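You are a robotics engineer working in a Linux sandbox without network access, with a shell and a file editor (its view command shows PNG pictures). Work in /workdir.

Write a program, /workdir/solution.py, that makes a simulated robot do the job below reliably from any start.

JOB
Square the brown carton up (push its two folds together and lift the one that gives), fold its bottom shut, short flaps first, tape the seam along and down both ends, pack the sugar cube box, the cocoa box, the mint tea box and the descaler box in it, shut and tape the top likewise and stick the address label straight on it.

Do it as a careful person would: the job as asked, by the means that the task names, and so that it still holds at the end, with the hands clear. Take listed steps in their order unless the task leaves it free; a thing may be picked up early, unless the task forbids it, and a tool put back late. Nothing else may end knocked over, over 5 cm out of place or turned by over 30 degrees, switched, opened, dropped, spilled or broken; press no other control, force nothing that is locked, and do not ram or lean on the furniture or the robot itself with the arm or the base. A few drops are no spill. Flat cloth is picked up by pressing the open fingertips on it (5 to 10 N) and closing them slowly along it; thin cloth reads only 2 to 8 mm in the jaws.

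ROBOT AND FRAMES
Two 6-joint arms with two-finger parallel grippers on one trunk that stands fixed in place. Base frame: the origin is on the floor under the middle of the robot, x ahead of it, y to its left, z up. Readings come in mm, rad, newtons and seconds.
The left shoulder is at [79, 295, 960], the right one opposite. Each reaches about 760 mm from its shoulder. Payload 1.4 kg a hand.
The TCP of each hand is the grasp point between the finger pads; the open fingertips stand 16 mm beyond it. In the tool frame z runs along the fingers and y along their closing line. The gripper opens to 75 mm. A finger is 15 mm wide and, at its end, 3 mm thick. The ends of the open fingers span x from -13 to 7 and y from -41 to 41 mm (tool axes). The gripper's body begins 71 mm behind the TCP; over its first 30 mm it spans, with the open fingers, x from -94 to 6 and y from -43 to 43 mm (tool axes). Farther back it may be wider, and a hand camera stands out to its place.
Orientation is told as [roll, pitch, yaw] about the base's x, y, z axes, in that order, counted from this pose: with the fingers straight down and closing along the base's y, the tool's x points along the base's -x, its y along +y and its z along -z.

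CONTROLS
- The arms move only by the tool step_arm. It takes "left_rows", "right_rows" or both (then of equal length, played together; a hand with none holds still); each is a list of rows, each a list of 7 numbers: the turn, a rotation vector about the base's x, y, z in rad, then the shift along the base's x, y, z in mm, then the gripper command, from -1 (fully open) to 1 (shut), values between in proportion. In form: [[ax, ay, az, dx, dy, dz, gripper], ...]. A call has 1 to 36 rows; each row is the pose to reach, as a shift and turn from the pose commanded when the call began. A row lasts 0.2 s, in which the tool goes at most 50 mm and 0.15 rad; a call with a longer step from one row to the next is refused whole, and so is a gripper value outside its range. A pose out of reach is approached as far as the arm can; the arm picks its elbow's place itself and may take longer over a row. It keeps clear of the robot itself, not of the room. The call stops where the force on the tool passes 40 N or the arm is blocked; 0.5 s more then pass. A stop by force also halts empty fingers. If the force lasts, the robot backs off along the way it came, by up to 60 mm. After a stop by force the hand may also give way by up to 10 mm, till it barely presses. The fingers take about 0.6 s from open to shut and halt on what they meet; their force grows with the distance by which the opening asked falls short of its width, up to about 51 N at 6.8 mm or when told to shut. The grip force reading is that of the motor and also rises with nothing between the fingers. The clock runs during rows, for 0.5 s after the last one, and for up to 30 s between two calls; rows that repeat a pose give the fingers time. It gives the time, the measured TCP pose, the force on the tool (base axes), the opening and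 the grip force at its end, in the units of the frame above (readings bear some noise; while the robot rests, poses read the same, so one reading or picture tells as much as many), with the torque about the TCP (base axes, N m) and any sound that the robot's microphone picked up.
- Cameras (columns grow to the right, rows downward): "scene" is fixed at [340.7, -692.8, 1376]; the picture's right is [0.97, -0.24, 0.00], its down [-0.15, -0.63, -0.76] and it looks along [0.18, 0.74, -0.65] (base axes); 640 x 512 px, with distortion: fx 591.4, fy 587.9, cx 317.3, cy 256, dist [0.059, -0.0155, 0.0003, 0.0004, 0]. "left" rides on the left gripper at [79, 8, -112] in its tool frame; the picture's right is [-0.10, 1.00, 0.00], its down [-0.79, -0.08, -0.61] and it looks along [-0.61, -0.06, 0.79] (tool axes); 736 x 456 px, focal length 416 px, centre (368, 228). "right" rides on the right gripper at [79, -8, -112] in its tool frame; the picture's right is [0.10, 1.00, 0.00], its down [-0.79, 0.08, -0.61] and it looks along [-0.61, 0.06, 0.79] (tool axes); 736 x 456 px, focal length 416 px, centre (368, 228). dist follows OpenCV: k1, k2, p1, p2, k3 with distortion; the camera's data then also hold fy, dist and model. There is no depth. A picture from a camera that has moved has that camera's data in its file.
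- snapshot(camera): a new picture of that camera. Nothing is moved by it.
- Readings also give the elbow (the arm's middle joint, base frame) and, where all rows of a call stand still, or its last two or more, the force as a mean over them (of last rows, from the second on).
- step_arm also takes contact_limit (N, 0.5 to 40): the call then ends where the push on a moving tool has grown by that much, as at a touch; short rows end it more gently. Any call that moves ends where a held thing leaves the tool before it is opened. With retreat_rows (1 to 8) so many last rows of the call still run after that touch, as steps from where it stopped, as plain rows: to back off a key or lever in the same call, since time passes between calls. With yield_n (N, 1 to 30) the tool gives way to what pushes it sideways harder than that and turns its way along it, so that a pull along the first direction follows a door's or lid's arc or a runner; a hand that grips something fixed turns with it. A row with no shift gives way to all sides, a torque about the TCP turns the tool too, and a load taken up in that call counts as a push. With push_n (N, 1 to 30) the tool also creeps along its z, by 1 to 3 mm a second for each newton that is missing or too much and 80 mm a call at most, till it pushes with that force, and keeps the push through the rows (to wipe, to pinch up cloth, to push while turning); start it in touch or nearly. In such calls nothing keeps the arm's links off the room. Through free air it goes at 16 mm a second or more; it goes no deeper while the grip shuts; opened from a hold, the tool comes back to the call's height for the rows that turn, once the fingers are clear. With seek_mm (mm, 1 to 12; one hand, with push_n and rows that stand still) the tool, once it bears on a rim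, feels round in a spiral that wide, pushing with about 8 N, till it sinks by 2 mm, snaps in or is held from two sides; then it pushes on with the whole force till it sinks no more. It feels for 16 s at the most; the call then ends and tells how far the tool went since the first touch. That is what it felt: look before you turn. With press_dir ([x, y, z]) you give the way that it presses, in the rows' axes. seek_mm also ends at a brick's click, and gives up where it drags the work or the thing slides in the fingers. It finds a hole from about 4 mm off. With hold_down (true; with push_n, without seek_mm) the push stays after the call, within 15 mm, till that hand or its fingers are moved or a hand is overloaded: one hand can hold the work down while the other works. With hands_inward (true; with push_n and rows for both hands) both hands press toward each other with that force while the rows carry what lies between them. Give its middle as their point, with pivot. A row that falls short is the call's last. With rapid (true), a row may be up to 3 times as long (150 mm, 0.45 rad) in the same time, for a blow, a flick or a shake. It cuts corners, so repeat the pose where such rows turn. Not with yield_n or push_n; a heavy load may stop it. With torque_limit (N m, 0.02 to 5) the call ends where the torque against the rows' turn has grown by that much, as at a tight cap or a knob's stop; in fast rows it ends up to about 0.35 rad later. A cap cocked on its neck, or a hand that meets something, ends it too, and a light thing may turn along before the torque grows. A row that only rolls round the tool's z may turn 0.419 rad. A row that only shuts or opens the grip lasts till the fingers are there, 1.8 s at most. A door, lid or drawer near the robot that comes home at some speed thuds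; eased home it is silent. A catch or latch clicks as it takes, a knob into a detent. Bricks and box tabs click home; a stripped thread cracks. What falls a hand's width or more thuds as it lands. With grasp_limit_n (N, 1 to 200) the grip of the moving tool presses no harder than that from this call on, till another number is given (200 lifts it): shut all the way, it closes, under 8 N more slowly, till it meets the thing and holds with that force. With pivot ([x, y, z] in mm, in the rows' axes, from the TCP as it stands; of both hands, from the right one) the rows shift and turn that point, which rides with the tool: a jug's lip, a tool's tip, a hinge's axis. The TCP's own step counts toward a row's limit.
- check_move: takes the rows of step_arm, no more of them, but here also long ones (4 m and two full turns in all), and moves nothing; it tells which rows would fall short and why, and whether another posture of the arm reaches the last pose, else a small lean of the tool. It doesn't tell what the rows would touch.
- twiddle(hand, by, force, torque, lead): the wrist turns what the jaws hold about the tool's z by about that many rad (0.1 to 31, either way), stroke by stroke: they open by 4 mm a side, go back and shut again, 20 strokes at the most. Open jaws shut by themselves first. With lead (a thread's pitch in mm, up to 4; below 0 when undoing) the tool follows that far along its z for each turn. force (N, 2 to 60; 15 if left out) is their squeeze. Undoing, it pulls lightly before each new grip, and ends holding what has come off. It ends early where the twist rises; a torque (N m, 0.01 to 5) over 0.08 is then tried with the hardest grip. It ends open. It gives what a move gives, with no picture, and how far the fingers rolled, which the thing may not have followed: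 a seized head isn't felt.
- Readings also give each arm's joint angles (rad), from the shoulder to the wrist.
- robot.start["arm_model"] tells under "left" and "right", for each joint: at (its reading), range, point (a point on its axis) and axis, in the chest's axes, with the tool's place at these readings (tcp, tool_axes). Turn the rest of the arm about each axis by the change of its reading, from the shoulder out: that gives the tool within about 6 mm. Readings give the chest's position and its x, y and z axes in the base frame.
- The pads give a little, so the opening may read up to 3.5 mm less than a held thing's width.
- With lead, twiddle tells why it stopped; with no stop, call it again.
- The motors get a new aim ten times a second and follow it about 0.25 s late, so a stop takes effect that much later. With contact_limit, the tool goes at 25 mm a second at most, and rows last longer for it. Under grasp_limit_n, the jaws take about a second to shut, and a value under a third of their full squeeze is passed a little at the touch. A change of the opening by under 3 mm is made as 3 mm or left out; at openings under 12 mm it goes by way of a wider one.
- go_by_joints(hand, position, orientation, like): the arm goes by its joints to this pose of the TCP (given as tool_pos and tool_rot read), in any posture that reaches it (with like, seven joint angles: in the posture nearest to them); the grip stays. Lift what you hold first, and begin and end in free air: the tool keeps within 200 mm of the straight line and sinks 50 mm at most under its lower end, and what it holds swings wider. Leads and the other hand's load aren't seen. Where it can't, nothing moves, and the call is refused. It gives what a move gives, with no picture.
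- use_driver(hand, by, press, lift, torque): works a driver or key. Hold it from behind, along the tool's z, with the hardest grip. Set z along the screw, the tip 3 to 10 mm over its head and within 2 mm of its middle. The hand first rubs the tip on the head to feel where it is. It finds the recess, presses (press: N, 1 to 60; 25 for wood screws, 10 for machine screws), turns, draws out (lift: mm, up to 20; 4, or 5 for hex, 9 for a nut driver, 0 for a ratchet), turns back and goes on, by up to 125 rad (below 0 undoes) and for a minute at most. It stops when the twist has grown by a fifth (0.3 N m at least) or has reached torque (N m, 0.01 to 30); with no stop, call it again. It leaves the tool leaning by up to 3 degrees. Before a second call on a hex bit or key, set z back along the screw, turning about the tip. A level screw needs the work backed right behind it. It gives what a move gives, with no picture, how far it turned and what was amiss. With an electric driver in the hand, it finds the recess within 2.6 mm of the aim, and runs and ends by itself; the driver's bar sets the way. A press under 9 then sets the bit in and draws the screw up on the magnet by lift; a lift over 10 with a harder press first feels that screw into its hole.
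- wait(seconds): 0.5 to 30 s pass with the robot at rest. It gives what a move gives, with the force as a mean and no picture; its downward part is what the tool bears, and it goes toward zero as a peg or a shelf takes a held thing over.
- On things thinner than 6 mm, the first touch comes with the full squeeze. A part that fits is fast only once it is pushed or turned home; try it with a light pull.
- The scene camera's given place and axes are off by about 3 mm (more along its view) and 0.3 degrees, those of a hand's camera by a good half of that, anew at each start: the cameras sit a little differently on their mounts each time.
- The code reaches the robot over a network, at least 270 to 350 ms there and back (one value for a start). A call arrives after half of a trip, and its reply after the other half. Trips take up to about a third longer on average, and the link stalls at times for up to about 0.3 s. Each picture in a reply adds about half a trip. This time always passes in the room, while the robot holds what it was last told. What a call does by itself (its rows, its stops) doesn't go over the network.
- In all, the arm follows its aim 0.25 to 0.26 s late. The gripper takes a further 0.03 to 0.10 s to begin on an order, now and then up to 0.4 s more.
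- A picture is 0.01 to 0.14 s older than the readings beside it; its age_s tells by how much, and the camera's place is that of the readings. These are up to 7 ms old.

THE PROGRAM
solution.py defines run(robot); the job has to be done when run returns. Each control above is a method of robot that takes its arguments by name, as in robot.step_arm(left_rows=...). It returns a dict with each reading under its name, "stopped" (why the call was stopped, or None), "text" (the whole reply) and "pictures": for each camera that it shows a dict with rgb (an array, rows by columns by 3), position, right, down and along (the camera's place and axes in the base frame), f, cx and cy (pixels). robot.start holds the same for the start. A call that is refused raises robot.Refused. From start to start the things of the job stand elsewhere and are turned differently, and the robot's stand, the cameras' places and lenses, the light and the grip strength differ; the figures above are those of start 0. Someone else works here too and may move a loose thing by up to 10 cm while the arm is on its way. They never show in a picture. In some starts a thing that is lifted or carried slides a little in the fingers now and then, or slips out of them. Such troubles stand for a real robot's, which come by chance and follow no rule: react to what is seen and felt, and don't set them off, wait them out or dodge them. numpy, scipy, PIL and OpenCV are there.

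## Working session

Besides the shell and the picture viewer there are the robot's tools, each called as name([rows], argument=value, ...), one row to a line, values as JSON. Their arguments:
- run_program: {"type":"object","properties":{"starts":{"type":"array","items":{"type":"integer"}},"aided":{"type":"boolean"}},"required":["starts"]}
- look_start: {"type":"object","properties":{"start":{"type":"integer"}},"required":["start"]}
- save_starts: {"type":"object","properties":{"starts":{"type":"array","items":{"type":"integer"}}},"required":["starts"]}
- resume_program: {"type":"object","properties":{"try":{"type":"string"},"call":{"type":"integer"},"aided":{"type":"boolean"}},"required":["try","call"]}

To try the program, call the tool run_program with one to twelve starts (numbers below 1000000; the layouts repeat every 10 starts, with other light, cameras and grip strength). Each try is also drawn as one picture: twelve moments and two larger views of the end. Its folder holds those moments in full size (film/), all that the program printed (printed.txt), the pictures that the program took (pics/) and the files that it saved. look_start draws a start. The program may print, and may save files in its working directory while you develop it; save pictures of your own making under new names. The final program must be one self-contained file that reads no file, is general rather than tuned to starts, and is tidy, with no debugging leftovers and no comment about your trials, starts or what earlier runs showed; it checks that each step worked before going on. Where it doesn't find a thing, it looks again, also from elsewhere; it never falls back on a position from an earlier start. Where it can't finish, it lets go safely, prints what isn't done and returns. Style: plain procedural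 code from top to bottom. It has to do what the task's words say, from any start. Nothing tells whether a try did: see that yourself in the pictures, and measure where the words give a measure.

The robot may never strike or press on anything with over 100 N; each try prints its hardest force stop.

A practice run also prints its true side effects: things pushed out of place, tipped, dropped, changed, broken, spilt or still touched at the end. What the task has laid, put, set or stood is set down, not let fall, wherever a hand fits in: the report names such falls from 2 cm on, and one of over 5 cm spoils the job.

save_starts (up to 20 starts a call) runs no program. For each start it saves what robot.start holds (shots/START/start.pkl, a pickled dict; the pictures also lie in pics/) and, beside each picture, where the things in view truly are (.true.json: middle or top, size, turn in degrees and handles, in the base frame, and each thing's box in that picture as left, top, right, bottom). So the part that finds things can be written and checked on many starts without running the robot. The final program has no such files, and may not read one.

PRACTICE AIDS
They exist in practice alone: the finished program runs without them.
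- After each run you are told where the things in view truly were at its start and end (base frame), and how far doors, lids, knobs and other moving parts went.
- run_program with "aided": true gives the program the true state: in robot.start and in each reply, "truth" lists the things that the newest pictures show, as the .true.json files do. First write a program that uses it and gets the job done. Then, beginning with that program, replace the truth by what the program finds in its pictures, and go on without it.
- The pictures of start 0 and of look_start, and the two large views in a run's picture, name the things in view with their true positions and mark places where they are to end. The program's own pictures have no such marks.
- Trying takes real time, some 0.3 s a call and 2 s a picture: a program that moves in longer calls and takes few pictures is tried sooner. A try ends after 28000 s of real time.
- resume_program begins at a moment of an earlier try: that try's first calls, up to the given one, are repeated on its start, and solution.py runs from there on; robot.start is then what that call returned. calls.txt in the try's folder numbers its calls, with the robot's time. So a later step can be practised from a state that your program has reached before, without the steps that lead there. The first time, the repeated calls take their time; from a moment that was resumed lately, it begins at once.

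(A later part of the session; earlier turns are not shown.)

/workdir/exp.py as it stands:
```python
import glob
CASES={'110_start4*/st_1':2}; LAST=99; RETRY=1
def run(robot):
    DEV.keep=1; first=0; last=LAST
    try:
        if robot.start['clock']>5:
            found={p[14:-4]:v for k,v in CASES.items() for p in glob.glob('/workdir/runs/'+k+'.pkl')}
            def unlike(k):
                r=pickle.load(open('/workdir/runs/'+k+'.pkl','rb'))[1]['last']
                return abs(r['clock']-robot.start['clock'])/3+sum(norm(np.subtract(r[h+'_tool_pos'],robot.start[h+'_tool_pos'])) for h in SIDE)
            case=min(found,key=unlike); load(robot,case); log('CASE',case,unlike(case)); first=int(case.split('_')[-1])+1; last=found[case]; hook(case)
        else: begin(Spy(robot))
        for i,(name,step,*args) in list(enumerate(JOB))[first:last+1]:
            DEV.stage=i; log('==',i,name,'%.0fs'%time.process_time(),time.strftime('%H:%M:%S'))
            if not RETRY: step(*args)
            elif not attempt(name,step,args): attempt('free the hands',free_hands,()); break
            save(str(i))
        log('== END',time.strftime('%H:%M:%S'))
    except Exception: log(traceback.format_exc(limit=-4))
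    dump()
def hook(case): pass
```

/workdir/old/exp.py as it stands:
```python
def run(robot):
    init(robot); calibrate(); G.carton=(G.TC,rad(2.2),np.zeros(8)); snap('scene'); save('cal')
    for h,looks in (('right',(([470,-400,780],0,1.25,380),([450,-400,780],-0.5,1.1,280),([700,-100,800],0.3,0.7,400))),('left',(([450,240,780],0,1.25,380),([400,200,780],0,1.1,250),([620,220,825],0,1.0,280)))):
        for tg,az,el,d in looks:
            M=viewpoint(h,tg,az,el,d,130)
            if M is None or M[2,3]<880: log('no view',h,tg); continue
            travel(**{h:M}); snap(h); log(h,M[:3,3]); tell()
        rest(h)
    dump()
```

View /workdir/runs/110_start47/film.png

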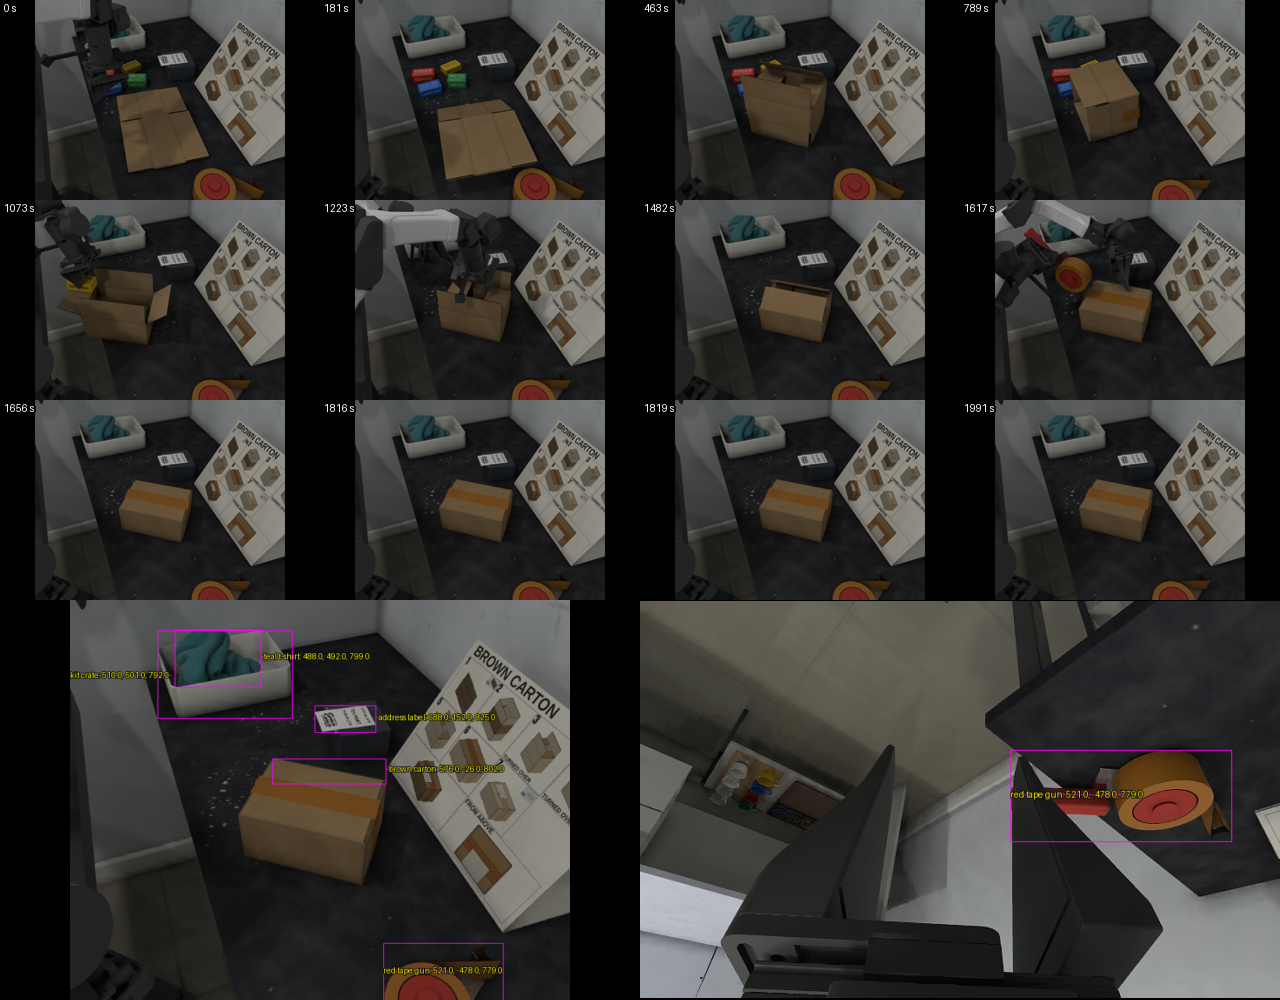

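```bash
cd /workdir && wc -l core.py sight.py steps.py main.py dev.py exp.py && cat core.py
```

```text
  302 core.py
  395 sight.py
  528 steps.py
   59 main.py
   60 dev.py
   21 exp.py
 1365 total
"""Make up the brown carton, pack the four boxes in it, tape it shut and label it.

Lengths are in mm, angles in rad and forces in N. Poses are 4 x 4 matrices in the base frame.
"""
from functools import lru_cache
from itertools import product
from types import SimpleNamespace
import cv2
import numpy as np
from scipy.optimize import least_squares
from scipy.sparse.csgraph import dijkstra
from scipy.spatial import ConvexHull
from scipy.spatial.distance import cdist
from scipy.spatial.transform import Rotation

# All that the program knows of the robot and of the things on the table.
G=SimpleNamespace()
class Trouble(Exception):
    """A step has not gone as it should."""
def require(condition,complaint):
    if not condition: raise Trouble(complaint)

#### Geometry
PI=np.pi
EX,EY,EZ=np.eye(3)
TABLE=750.
CORNERS=np.array(list(product((0.,1.),repeat=3)))
rad=np.radians
norm=np.linalg.norm
def rot(v): return cv2.Rodrigues(np.asarray(v,float))[0]
def rotvec(R): return Rotation.from_matrix(R).as_rotvec()
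def Rx(a):
    c,s=np.cos(a),np.sin(a); return np.array([[1,0,0],[0,c,-s],[0,s,c]])
def Ry(a):
    c,s=np.cos(a),np.sin(a); return np.array([[c,0,s],[0,1,0],[-s,0,c]])
def Rz(a):
    c,s=np.cos(a),np.sin(a); return np.array([[c,-s,0],[s,c,0],[0,0,1]])
def unit(v): return np.asarray(v,float)/norm(v)
def azimuth(v): return np.arctan2(v[1],v[0])
def pose(place,R=np.eye(3)):
    M=np.eye(4); M[:3,:3]=R; M[:3,3]=place; return M
def inv(M): return pose(-M[:3,:3].T@M[:3,3],M[:3,:3].T)
def ap(M,points):
    """Apply a pose to points."""
    return np.asarray(points,float)@M[:3,:3].T+M[:3,3]
def shift(M,d): return pose(M[:3,3]+d,M[:3,:3])
def nudge(x):
    """Small pose change from a shift and a turn, the turn in mm on a lever of 200 mm."""
    return pose(x[:3],rot(np.asarray(x[3:6])/200))
def slid(M,dx,dy,turn=0.,about=(0,0,0)):
    """M slid on the table and turned about the upright through one of its own points."""
    p=ap(M,about); return pose(p+[dx,dy,0],Rz(turn))@pose(-p)@M
def blend(A,B,t): return pose(A[:3,3]+(B[:3,3]-A[:3,3])*t,rot(rotvec(B[:3,:3]@A[:3,:3].T)*t)@A[:3,:3])
def apart(A,B):
    """Distance and angle between two poses."""
    return norm(B[:3,3]-A[:3,3]),norm(rotvec(B[:3,:3]@A[:3,:3].T))
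def alike(A,B,distance,angle): return all(np.less(apart(A,B),(distance,angle)))
def slab(corner,a,b,c): return corner+CORNERS@np.array([a,b,c])
def block(low,high): return low+CORNERS*np.subtract(high,low)
def cloud(slabs,step=12.):
    """Points that fill these slabs."""
    points=[]
    for s in slabs:
        sides=s[[4,2,1]]-s[0]
        grid=np.meshgrid(*[np.linspace(0,1,int(norm(v)/step)+2) if norm(v)>5 else [0.5] for v in sides])
        points.append(s[0]+np.reshape(grid,(3,-1)).T@sides)
    return np.concatenate(points)
def slab_gap(points,slabs):
    """Least distance from the points to the slabs; below zero inside one."""
    gaps=[]
    for s in slabs:
        sides=s[[4,2,1]]-s[0]; size=norm(sides,axis=1); d=abs((points-s.mean(0))@sides.T/size)-size/2
        gaps.append((norm(np.maximum(d,0),axis=1)+np.minimum(d.max(1),0)).min())
    return min(gaps)

#### The arms
SIDE={'left':1.,'right':-1.}
OTHER={'left':'right','right':'left'}
DOWN=np.diag([-1.,1,-1])
LIMITS=np.array([[-2.583,3.019],[-1.536,2.059],[0.45,3.054],[-1.536,1.536],[0.035,3.107],[-2.059,2.059]])
# Joint stiffness in N m per rad, and how far friction holds each joint behind its aim.
STIFFNESS=np.array([80,80,80,10,10,10.])
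FRICTION=np.array([4,11,9,10,9,7])/1000
# A joint that is held farther than this from its aim counts as blocked.
GREATEST_FLEX=np.array([0.2,0.2,0.2,0.21,0.39,0.39])
# The upper front corners of the two blocks that make up the robot's trunk.
TRUNK=np.array([[157,330,863],[103,330,950.]])
# The middle of the fingertips, and their edge on the camera's side, in the tool frame.
TIP=np.array([-3,0,16.])
NAIL=np.array([7,0,16.])
def shoulder(h): return np.array([60,300*SIDE[h],960.])
def chain(h,q):
    """Nominal tool pose, and the places of the joints and of the wrist motor."""
    s=-SIDE[h]; R=Rz(s*q[0]); joints=[shoulder(h)+R@[20,0,0]]
    for angle,link in zip(q[1:4],([0,0,264],[-60,0,245],[0,0,74])):
        R=R@Ry(angle); joints.append(joints[-1]+R@link)
    joints.append(joints[-1]-R[:,0]*52); R=R@Rx(s*(q[4]-PI/2))@Rz(s*q[5])
    return pose(joints[3]+R@[44,0,166.3],R),joints
def forward(h,q): return chain(h,q)[0]
def inverse(h,M):
    """Nominal joint angles for a tool pose, or None."""
    s=-SIDE[h]; wrist=ap(M,[-44,0,-166.3])-shoulder(h); swing=azimuth(wrist); R=Rz(-swing)@M[:3,:3]
    pitch=(np.arctan2(R[0,2],R[2,2])+0.5)%(2*PI)-0.5; lean=-np.arcsin(np.clip(R[1,2],-1,1))
    roll=azimuth(((Ry(pitch)@Rx(lean)).T@R)[:,0])
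    r=np.hypot(wrist[0],wrist[1])-20-74*np.sin(pitch); z=wrist[2]-74*np.cos(pitch); forearm=np.hypot(245,60)
    c=(r*r+z*z-264**2-forearm**2)/(2*264*forearm)
    if abs(c)>1: return None
    bend=np.arccos(c); upper=np.arctan2(r,z)-np.arctan2(forearm*np.sin(bend),264+forearm*c); elbow=bend+np.arctan2(60,245)
    return np.array([s*swing,upper,elbow,pitch-upper-elbow,PI/2+s*lean,s*roll])
def posed(h,q,errors=None):
    """True tool pose at these joint readings."""
    e=G.errors[h] if errors is None else errors
    return pose(shoulder(h))@nudge(e[6:12])@pose(-shoulder(h))@forward(h,q+e[:6]/200)
def angles(h,M):
    """Joint readings at which the tool truly has this pose, or None."""
    e=G.errors[h]; q=inverse(h,pose(shoulder(h))@inv(nudge(e[6:12]))@pose(-shoulder(h))@M)
    return None if q is None else q-e[:6]/200
def room(h,*poses):
    """How far the joints stay from their limits, and the wrist and its camera from the trunk, in these poses; below zero out of reach."""
    least=9.
    for M in poses:
        q=angles(h,M)
        if q is None: return -1.
        centres=abs(ap(M,[[80,0,-114],[-44,0,-166]])); trunk=norm(np.maximum(centres-TRUNK[:,None],0),axis=2)-[28,41]
        least=min(least,(q-LIMITS[:,0]).min(),(LIMITS[:,1]-q).min(),trunk.min()/100)
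    return least
def toward(h,M,d):
    """M shifted by d, or by as much of that as the arm can reach."""
    return next((shift(M,d*t) for t in np.linspace(1,0.1,10) if room(h,shift(M,d*t))>0.03),M)
def jacobian(h,q,point):
    """Metres that a point of the tool goes for each rad of each joint."""
    moved=np.array([ap(forward(h,q+d),point) for d in np.eye(6)*1e-5])
    return (moved-ap(forward(h,q),point)).T*100
def flex(h,M,force,point):
    """How far each joint's aim must lie ahead for the tool to push with this force, and the share that this is of what is allowed."""
    offsets=jacobian(h,angles(h,M),point).T@force/STIFFNESS
    return offsets,(abs(offsets)/GREATEST_FLEX).max()
def press(h,M,force,point=TIP):
    """The aim that makes the soft arm push with this force, or as hard as it may, while its tool is held at M."""
    q=angles(h,M)
    if q is None or not np.any(force): return M
    offsets,strain=flex(h,M,force,point); return posed(h,q+offsets/max(1,strain))
def facing(heading,tilt,roll=0.):
    """Tool axes with the fingers tilted from straight down toward a heading."""
    return Rz(heading)@Ry(-tilt)@Rz(roll)@DOWN
def tip(place,R,point=TIP):
    """Tool pose that puts a point of the tool at a place."""
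    return pose(place-R@point,R)
def touch(place,normal,R):
    """Tool pose whose shut fingertips just reach a surface."""
    m=abs(R.T@normal); return tip(place+normal*(m[0]*10+m[1]*3.3),R)
def reading(h): return pose(G.last[h+'_tool_pos'],Rotation.from_euler('xyz',G.last[h+'_tool_rot']).as_matrix()@DOWN)
def joints(h): return np.delete(G.last[h+'_joint angles'],2)
def here(h): return posed(h,joints(h))
def width(h): return G.last[h+'_gripper_width']

#### Moving
def forget_aim(h):
    """Take the arm's present pose for its aim."""
    G.sent[h]=reading(h); G.q[h]=joints(h); G.aim[h]=here(h); G.lag[h]=np.zeros(6); G.trim[h]=np.zeros(6)
def command(h,M):
    """The pose to send so that the tool truly gets to M, against joint friction and its load."""
    q=angles(h,M); require(q is not None,f'a pose is out of reach of the {h} arm')
    G.lag[h]=np.clip(G.lag[h]+4*(q-G.q[h]),-FRICTION,FRICTION); G.q[h]=q
    weight,centre=G.weight[h]; sag=jacobian(h,q,centre)[2]*weight/STIFFNESS if weight else 0
    return forward(h,np.clip(q+G.lag[h]+G.trim[h]+sag,LIMITS[:,0]+0.01,LIMITS[:,1]-0.01))
def steps(A,B,stride,turn): return max(1,int(np.ceil(max(np.divide(apart(A,B),(stride,turn))))))
def play(paths,openings={},**options):
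    """Send the hands through these poses, one a row, with these openings."""
    rows={h:[] for h in paths}; sent=dict(G.sent); count=len(next(iter(paths.values())))
    widths={h:np.broadcast_to(openings.get(h,G.opening[h]),count) for h in paths}
    for i in range(count):
        new={h:command(h,path[i]) for h,path in paths.items()}; n=max(steps(sent[h],new[h],48,0.145) for h in paths)
        for h in paths:
            rows[h]+=[(blend(sent[h],new[h],(j+1)/n),widths[h][i]) for j in range(n)]; G.aim[h]=paths[h][i]
        sent.update(new)
    for i in range(0,len(next(iter(rows.values()))),36):
        call={}
        for h in paths:
            A=G.sent[h]; part=rows[h][i:i+36]; G.sent[h],G.opening[h]=part[-1]
            call[h+'_rows']=[np.r_[rotvec(M[:3,:3]@A[:3,:3].T),M[:3,3]-A[:3,3],1-w/37.5].round(5).tolist() for M,w in part]
        G.last=G.robot.step_arm(**call,**options); G.heard+=G.last['text'].partition('heard:')[2].partition('\n')[0]
        if G.last['stopped'] or 'out of reach' in G.last['text']:
            for h in paths: forget_aim(h); G.adrift.add(h)
            raise Trouble(f"a move was cut short ({G.last['stopped'] or 'out of reach'})")
def listen():
    """The sounds that have been heard since this was last asked."""
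    sounds,G.heard=G.heard,''; return sounds
def anchor(h):
    """Make the arm's aim known again after a move that was cut short."""
    M=forward(h,G.q[h]); turn=Rotation.from_matrix(M[:3,:3]@DOWN).as_euler('xyz'); G.adrift.discard(h)
    try: G.last=G.robot.go_by_joints(hand=h,position=M[:3,3].tolist(),orientation=turn.tolist())
    except G.robot.Refused: return
    G.sent[h]=M; G.lag[h]=np.zeros(6); G.trim[h]=np.zeros(6)
def move(stride,turn=None,hold=0,openings={},**goals):
    """Go straight through a pose or a list of poses for each hand, by at most stride and turn a row."""
    goals={h:[G.aim[h]]+(way if isinstance(way,list) else [way]) for h,way in goals.items()}
    paths={h:[] for h in goals}; turn=turn or min(0.13,stride*0.005)
    for k in range(1,len(next(iter(goals.values())))):
        n=max(steps(way[k-1],way[k],stride,turn) for way in goals.values())
        for h,way in goals.items(): paths[h]+=[blend(way[k-1],way[k],(i+1)/n) for i in range(n)]
    play({h:path+path[-1:]*hold for h,path in paths.items()},openings)
def miss(h,point=TIP):
    """From where a point of the tool should be to where it is."""
    return ap(here(h),point)-ap(G.aim[h],point)
def settle(*hands,within=1.5,point=TIP):
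    """In free air, take out what the hands are off their aims."""
    for _ in range(3):
        off=[h for h in hands if norm(miss(h,point))>within or apart(here(h),G.aim[h])[1]>within*0.012]
        if not off: return
        for h in off:
            error=G.q[h]-joints(h); lag=np.where(abs(error)>0.003,np.sign(error)*FRICTION,G.lag[h]); onward=lag*G.lag[h]>0
            G.trim[h]=np.clip(G.trim[h]+np.where(onward,error,error/2),-0.06,0.06); G.lag[h]=np.where(onward,G.lag[h],lag*0.6)
        play({h:[G.aim[h]]*2 for h in off})
def grip(h,opening,**options): play({h:[G.aim[h]]*5},{h:opening},**options)
def wait(seconds): G.last=G.robot.wait(seconds=seconds)

#### Keeping clear
FINGER=np.array([(7,0,16),(-13,0,16),(7,3.5,16),(-13,3.5,16),(7,0,-71),(7,23,-62),(7,23,-71),(7,6,-8),(-62,0,-48),(-62,0,-71),(-62,23,-62),(-62,23,-71)],float)
HAND_BALLS=np.array([(-3,0,0,12),(-22,0,-42,36),(-44,0,-85,62),(-44,0,-150,38),(-44,0,-205,42),(80,0,-114,28),(30,0,-158,14)],float)
def hand_parts(w):
    """Convex pieces of a hand that is open by w: fingers, their slides, body, motor, camera, bracket and wrist."""
    parts=[FINGER*[1,s,1]+[0,s*w/2,0] for s in(1,-1)]
    for s in(1,-1): parts+=[block((-96,s*w/2,-72),(-36,s*(w/2+24),-50)),block((-36,s*(w/2+23),-80),(8,s*(w/2-39),-62))]
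    parts+=[block((-94,-43,-101),(6,43,-71)),block((-76,-32,-240),(-12,32,-100)),block((62,-24,-132),(98,24,-96))]
    return parts+[slab(np.array([-12,-6,-198]),(82,0,65),(0,12,0),(0,0,16)),block((-84,-45,-290),(-4,45,-200))]
@lru_cache(None)
def hand_planes(w): return [np.unique(ConvexHull(part).equations.round(4),axis=0) for part in hand_parts(w)]
def hand_gaps(M,w,points):
    """How far each point is from a hand, up to 99."""
    local=ap(inv(M),points); gaps=np.full(len(points),99.); near=np.flatnonzero((abs(local-[0,0,-135])<[150,110,205]).all(1))
    for planes in hand_planes(round(w)): gaps[near]=np.minimum(gaps[near],(local[near]@planes[:,:3].T+planes[:,3]).max(1))
    return gaps
def hand_height(M,w):
    """Height over the table of a hand's lowest part, the fingers aside."""
    return ap(M,np.concatenate(hand_parts(w)[2:]))[:,2].min()-TABLE
def carried(h,M): return np.c_[ap(M,G.load[h][:,:3]),G.load[h][:,3]]
def links(h,q):
    """Balls (centre, radius) round the links of an arm."""
    at=chain(h,q)[1]; centres=[a+(b-a)*t for a,b,n in zip(at,at[1:],(5,5,1,1)) for t in np.arange(1,n+1)/n]
    return np.c_[centres,(40,40,40,40,56,40,40,40,40,40,42,36)]
def arm_balls(h,q,w):
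    M=posed(h,q); hand=np.c_[ap(M,HAND_BALLS[:,:3]),HAND_BALLS[:,3]]; hand[:2,3]+=w/2
    return np.r_[hand,links(h,q),carried(h,M)]
def obstacles():
    """Points of all that the arms must keep clear of, and where each thing's points begin."""
    groups=[cloud(solids(name),15) for name in G.things]+[cloud([block((x-29,-y,z-100),(x-25,y,z-25)) for x,y,z in TRUNK],25)]
    if G.carton: groups.append(cloud(panels(G.carton)))
    return np.concatenate(groups),np.cumsum([0]+[len(g) for g in groups[:-1]])
def clearances(h,q,w,things):
    """Distances of an arm and its load from each thing, from the table and from the other arm."""
    points,first=things; M=posed(h,q); load=carried(h,M); balls=np.r_[links(h,q),load]
    gaps=np.minimum((cdist(points,balls[:,:3])-balls[:,3]).min(1),hand_gaps(M,w,points))
    height=(load[:,2]-load[:,3]-TABLE+5).min(initial=hand_height(M,w))
    own=arm_balls(h,q,w); other=arm_balls(OTHER[h],G.q[OTHER[h]],width(OTHER[h]))
    return np.r_[np.minimum.reduceat(gaps,first),height,(cdist(own[:,:3],other[:,:3])-own[:,3:]-other[:,3]).min()]
def route(h,goal,w):
    """Joint angles to pass through on the way to a pose, by a lazy search over lifted and backed-off postures."""
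    things=obstacles(); ends=[G.q[h],angles(h,goal)]; given=[clearances(h,q,w,things) for q in ends]
    def lack(q):
        """By how much a posture comes too near to something; near the ends of the way, their own gaps must do."""
        need=np.minimum(28,np.min([gaps+50*abs(q-end).max() for gaps,end in zip(given,ends)],0))-3
        return (need-clearances(h,q,w,things)).max()
    def toll(a,b):
        worst=0.
        for q in np.linspace(a,b,int(abs(a-b).max()/0.04)+2)[1:]:
            worst=max(worst,lack(q))
            if worst>25: break
        return (worst/7)**2
    if toll(*ends)<0.05: return np.array(ends)
    random=np.random.default_rng(0); stops=[]
    for M in(G.aim[h],goal):
        inward=unit((shoulder(h)-M[:3,3])*[1,1,0])
        for back,up,near in((40,0,0),(90,0,0),(0,50,0),(0,110,0),(0,180,0),(50,60,0),(80,130,0),(0,80,60),(0,160,80)):
            stops.append(shift(M,-M[:3,2]*back+EZ*up+inward*near))
    for _ in range(70):
        place=random.uniform([250,-80,930],[520,420,1130])*[1,SIDE[h],1]
        stops.append(pose(place,facing(*random.uniform([-1.2,0,-1.2],[0.4,1.2,1.2])*[SIDE[h],1,1])))
    nodes=np.array(ends+[q for q in(angles(h,M) for M in stops if room(h,M)>0.06) if lack(q)<3])
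    cost=cdist(nodes,nodes,'chebyshev')+0.05; known=np.zeros(cost.shape,bool)
    while True:
        onward=dijkstra(cost+1e3*~known*(known.sum()>240),indices=1,return_predecessors=True)[1]; way=[0]
        while way[-1]!=1: way.append(onward[way[-1]])
        new=[edge for edge in zip(way,way[1:]) if not known[edge]]
        if not new: break
        i,j=new[-1 if 1 in new[-1] else 0]; known[i,j]=known[j,i]=True; cost[i,j]=cost[j,i]=cost[i,j]+toll(nodes[i],nodes[j])
    log('  route',h,len(way)-2,known.sum()//2,'lack %.0f'%(7*max(toll(nodes[i],nodes[j]) for i,j in zip(way,way[1:]))**.5),worst_lack(h,nodes[way],w,things,given,ends))
    return nodes[way]
def travel(openings={},**goals):
    """Take each hand in turn to its pose, round all that is in the way."""
    for h,M in goals.items():
        require(room(h,M)>0,f'a pose is out of reach of the {h} arm')
        if h in G.adrift: anchor(h)
        opening=openings.get(h,G.opening[h]); way=route(h,M,max(width(h),opening)); path=[]
        for a,b in zip(way,way[1:]):
            leg=[posed(h,a),posed(h,b)]
            while max(steps(A,B,42,0.13) for A,B in zip(leg,leg[1:]))>1:
                leg=[posed(h,q) for q in np.linspace(a,b,len(leg)+1+len(leg)//6)]
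            path+=leg[1:]+leg[-1:]
        half=len(path)//2; path+=path[-1:]*max(0,4-half)
        play({h:path},{h:[G.opening[h]]*half+[opening]*(len(path)-half)})
def park(*hands): travel(**{h:posed(h,G.park[h]) for h in hands or SIDE if abs(G.q[h]-G.park[h]).max()>0.01})
```

```bash
cd /workdir && cat main.py exp.py dev.py
```

```text
#### The job
def begin(robot):
    G.robot=robot; G.last=robot.start; G.errors={'left':np.zeros(18),'right':np.zeros(18),'scene':np.zeros(6)}
    G.sent,G.q,G.aim,G.lag,G.trim,G.park,G.things,G.held,G.load,G.weight=({} for _ in range(10))
    G.opening={h:75. for h in SIDE}; G.adrift=set(); G.heard=''
    G.gains={name:np.full(3,1/80) for name in('scene',*SIDE)}; G.carton=G.sought=None; G.outcomes=[]; G.taped=False
    G.sizes={name:np.array(size,float) for name,(_,size) in BOXES.items()}
    for h in SIDE: forget_aim(h); release(h)
    p=snap('scene'); G.drawings=np.zeros_like(p['open']); choose_parking(p)
CLOSING=[('fold the far long flap',fold_long,1),('fold the near long flap',fold_long,-1),('turn the tape gun',turn_gun),('tape the seam',tape)]
JOB=[('calibrate',calibrate),('find the things',survey),('open the carton',open_folds),('square the carton',overbend),('turn the bottom up',tumble,False),('fold the short bottom flaps',fold_short,rad(152)),*CLOSING,
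    ('lay the carton down',tumble,True),('stand the carton up',stand_up),('splay the short top flaps',splay),
    *[(f'pack the {name}',pack,name) for name in BOXES],('fold the short top flaps',fold_short,rad(132)),*CLOSING,('put the tape gun back',return_gun),('peel the label off',peel_label),('stick the label on',stick_label)]
def give_way(*ways):
    """Shift the hands by the first of these ways that the arms can go."""
    for way in ways:
        try: move(10,**{h:toward(h,G.aim[h],d) for h,d in way.items()}); return
        except Trouble:
            for h in way: anchor(h)
def free_hands():
    """Stop pressing, let go of a flap, back off, and put back what the hands still hold."""
    for h in SIDE:
        if h in G.adrift: anchor(h)
        held=G.held[h]
        if held and held.name!='label' and width(h)<12: G.things[held.name]=held.source; G.sought=held.name; release(h)
    busy=[h for h in SIDE if abs(G.q[h]-G.park[h]).max()>0.01]
    if busy: give_way({h:miss(h) for h in busy})
    for h in busy:
        if not G.held[h] and G.opening[h]==0 and width(h)>1: grip(h,min(75,width(h)+14),grasp_limit_n=200)
        give_way({h:EZ*45 if G.held[h] else G.aim[h][:3,2]*-45},{h:EZ*45},{h:EX*30+EZ*30})
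    for h in SIDE:
        if G.held[h] and G.held[h].name!='label': lay(h,G.held[h].source)
    park()
def recover():
    """After a step has gone wrong, look at everything anew and bring the carton back if it has been moved."""
    free_hands(); before=G.carton
    if not G.things: return
    see_carton(before,*G.outcomes); scene=snap('scene')
    for name in set(G.things)&{'label',*BOXES}:
        M=locate(name,[scene],G.things[name],*USUAL[name][1:])
        if M is not None: G.things[name]=M; compare(name)
    if G.sought in G.things: find(G.sought,scene); G.sought=None
    square=abs(G.carton.skew-PI/2)<0.2 and lying(G.carton)==lying(before) and abs(before.skew-PI/2)<0.2
    if square and not G.held['left'] and not alike(middle(),middle(before),30,0.2): slide(middle(before))
def attempt(name,step,arguments):
    """Try a step a few times. Tells whether it worked."""
    for G.tries in range(4):
        try:
            if G.tries: recover()
            step(*arguments); expect(); return True
        except (Trouble,G.robot.Refused) as trouble: print(f'Could not {name}: {trouble}.'); log('TROUBLE',trouble,[(fr.name,fr.lineno) for fr in traceback.extract_tb(trouble.__traceback__)][1:-1])
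    return False
def run(robot):
    begin(robot)
    for done,(name,step,*arguments) in enumerate(JOB):
        if attempt(name,step,arguments): continue
        attempt('free the hands',free_hands,()); print('Not done:',', '.join(name for name,*_ in JOB[done:])); return
    print('The carton is packed, taped and labelled.')
import glob
CASES={'110_start4*/st_1':2}; LAST=99; RETRY=1
def run(robot):
    DEV.keep=1; first=0; last=LAST
    try:
        if robot.start['clock']>5:
            found={p[14:-4]:v for k,v in CASES.items() for p in glob.glob('/workdir/runs/'+k+'.pkl')}
            def unlike(k):
                r=pickle.load(open('/workdir/runs/'+k+'.pkl','rb'))[1]['last']
                return abs(r['clock']-robot.start['clock'])/3+sum(norm(np.subtract(r[h+'_tool_pos'],robot.start[h+'_tool_pos'])) for h in SIDE)
            case=min(found,key=unlike); load(robot,case); log('CASE',case,unlike(case)); first=int(case.split('_')[-1])+1; last=found[case]; hook(case)
        else: begin(Spy(robot))
        for i,(name,step,*args) in list(enumerate(JOB))[first:last+1]:
            DEV.stage=i; log('==',i,name,'%.0fs'%time.process_time(),time.strftime('%H:%M:%S'))
            if not RETRY: step(*args)
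            elif not attempt(name,step,args): attempt('free the hands',free_hands,()); break
            save(str(i))
        log('== END',time.strftime('%H:%M:%S'))
    except Exception: log(traceback.format_exc(limit=-4))
    dump()
def hook(case): pass

import pickle,os,time,traceback
np.set_printoptions(precision=1,suppress=True,linewidth=220)
LOGF=[]; PICS=[]; DEV=SimpleNamespace(n=0,truth={},stage='',sup={})
def log(*a):
    if not LOGF: LOGF.append(open('dbg.txt','w'))
    print(*a,file=LOGF[0],flush=True)
class Spy:
    def __init__(s,r): s.r=r; s.start=r.start; s.Refused=getattr(r,'Refused',KeyError)
    def __getattr__(s,name):
        def call(**k):
            DEV.n+=1; r=getattr(s.r,name)(**k)
            if name=='snapshot': DEV.truth={t['name']:t for t in r.get('truth',[])}; return r
            extra=[l for l in r['text'].split('\n') if not l.startswith(('left_','right_','chest','clock','left joints','right joints'))]
            hs=[h for h in SIDE if h+'_rows' in k or k.get('hand')==h]; old=G.last; G.last=r
            log(f'#{DEV.n} t={r["clock"]:.0f}',*[f'{h[0].upper()} {here(h)[:3,3]} e={miss(h)} F={np.array(r.get(h+"_mean force",r[h+"_wrist_force"]))} w={width(h)};' for h in hs],extra or '')
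            G.last=old; return r
        return call
def keep_picture(p):
    if 'keep' in vars(DEV): PICS.append(dict(n=DEV.n,stage=DEV.stage,p={k:v for k,v in p.items() if k!='open'},open=np.packbits(p['open']),truth=DEV.truth,G=pickle.dumps({k:v for k,v in vars(G).items() if k not in('robot','drawings')})))
def dump(): pickle.dump(PICS,open('log.pkl','wb'))
def save(name):
    pickle.dump((DEV.n,{k:v for k,v in vars(G).items() if k!='robot'}),open(f'st_{name}.pkl','wb')); log('SAVED',name,'call',DEV.n)
def load(robot,path):
    DEV.n,d=pickle.load(open('/workdir/runs/'+path+'.pkl','rb')); vars(G).update(d); G.robot=Spy(robot)
    G.heard=''; G.tries=0; G.taped=False
    if 'homes' not in d: G.homes=dict(G.things); G.homes['tape gun']=G.gun_home; G.sought=None
def true_carton(truth,c):
    t={k.replace('brown carton','').strip():v for k,v in truth.items() if k.startswith('brown carton')}; skew=c.skew; fl=c.flaps.copy()
    for n in ('left wall','right wall'):
        if n in t: skew=rad(t[n]['now'])
    if 'back wall' in t: skew=PI-rad(t['back wall']['now'])
    keys=['','right wall','back wall','left wall']+[f'{n} {e} flap' for e in('bottom','top') for n in('front','right','back','left')]
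    for i,k in enumerate(keys[4:]):
        if k in t: fl[i]=rad(t[k]['now'])
    P=panels(carton(np.eye(4),skew,fl)).mean(1); idx=[i for i,k in enumerate(keys) if k in t]
    if len(idx)<3: return None
    A=P[idx]; B=np.array([t[keys[i]]['centre'] for i in idx]); R,_=Rotation.align_vectors(B-B.mean(0),A-A.mean(0))
    return carton(pose(B.mean(0)-R.apply(A.mean(0)),R.as_matrix()),skew,fl)
def true_thing(truth,name):
    t=truth.get({'tape gun':'red tape gun','label':'address label'}.get(name,name))
    if t is None: return None
    M=pose(t['centre'],Rz(rad(t['yaw'])))
    return M@pose([141.5,-51,0]) if name=='tape gun' else M@pose([0,0,0],Rz(PI/2)) if name=='label' else M
def compare(*a):
    try: compare_(*a)
    except Exception as e: log('  compare failed',e)
def compare_(name,c=None):
    d=np.degrees
    if name=='carton':
        c=c or G.carton; t=true_carton(DEV.truth,c); M=middle(c); out=['  SEE carton',M[:3,3].round(),round(d(azimuth(M[:3,1]))),'sk',round(d(c.skew)),d(c.flaps).round().astype(int)]
        if t: N=middle(t); out+=['err',M[:3,3]-N[:3,3],round(d(azimuth(M[:3,1])-azimuth(N[:3,1])),1),'true sk',round(d(t.skew)),d(t.flaps).round().astype(int),'tilt',round(d(apart(pose([0,0,0],inv(N)[:3,:3]@t.frame[:3,:3]),pose([0,0,0],inv(M)[:3,:3]@c.frame[:3,:3]))[1]))]
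        return log(*out)
    M=G.things[name]; N=true_thing(DEV.truth,name)
    log('  SEE',name,M[:3,3].round(),round(d(azimuth(M[:3,0]))),*([] if N is None else ['err',(inv(N)@M)[:3,3],round((d(azimuth((inv(N)@M)[:3,0]))+90)%180-90,1)]))
def worst_lack(h,way,w,things,given,ends):
    out=[]
    for n,q in enumerate(np.concatenate([np.linspace(a,b,20) for a,b in zip(way,way[1:])])):
        c=clearances(h,q,w,things); d=np.minimum(28,np.min([gaps+50*abs(q-end).max() for gaps,end in zip(given,ends)],0))-3-c; out.append((d.max(),n,d.argmax(),c[d.argmax()]))
    d,n,k,c=max(out); return '' if d<5 else f"({(list(G.things)+['trunk']+['carton']*bool(G.carton)+['table','arm'])[k]} gap {c:.0f} at {n/20:.1f})"
```

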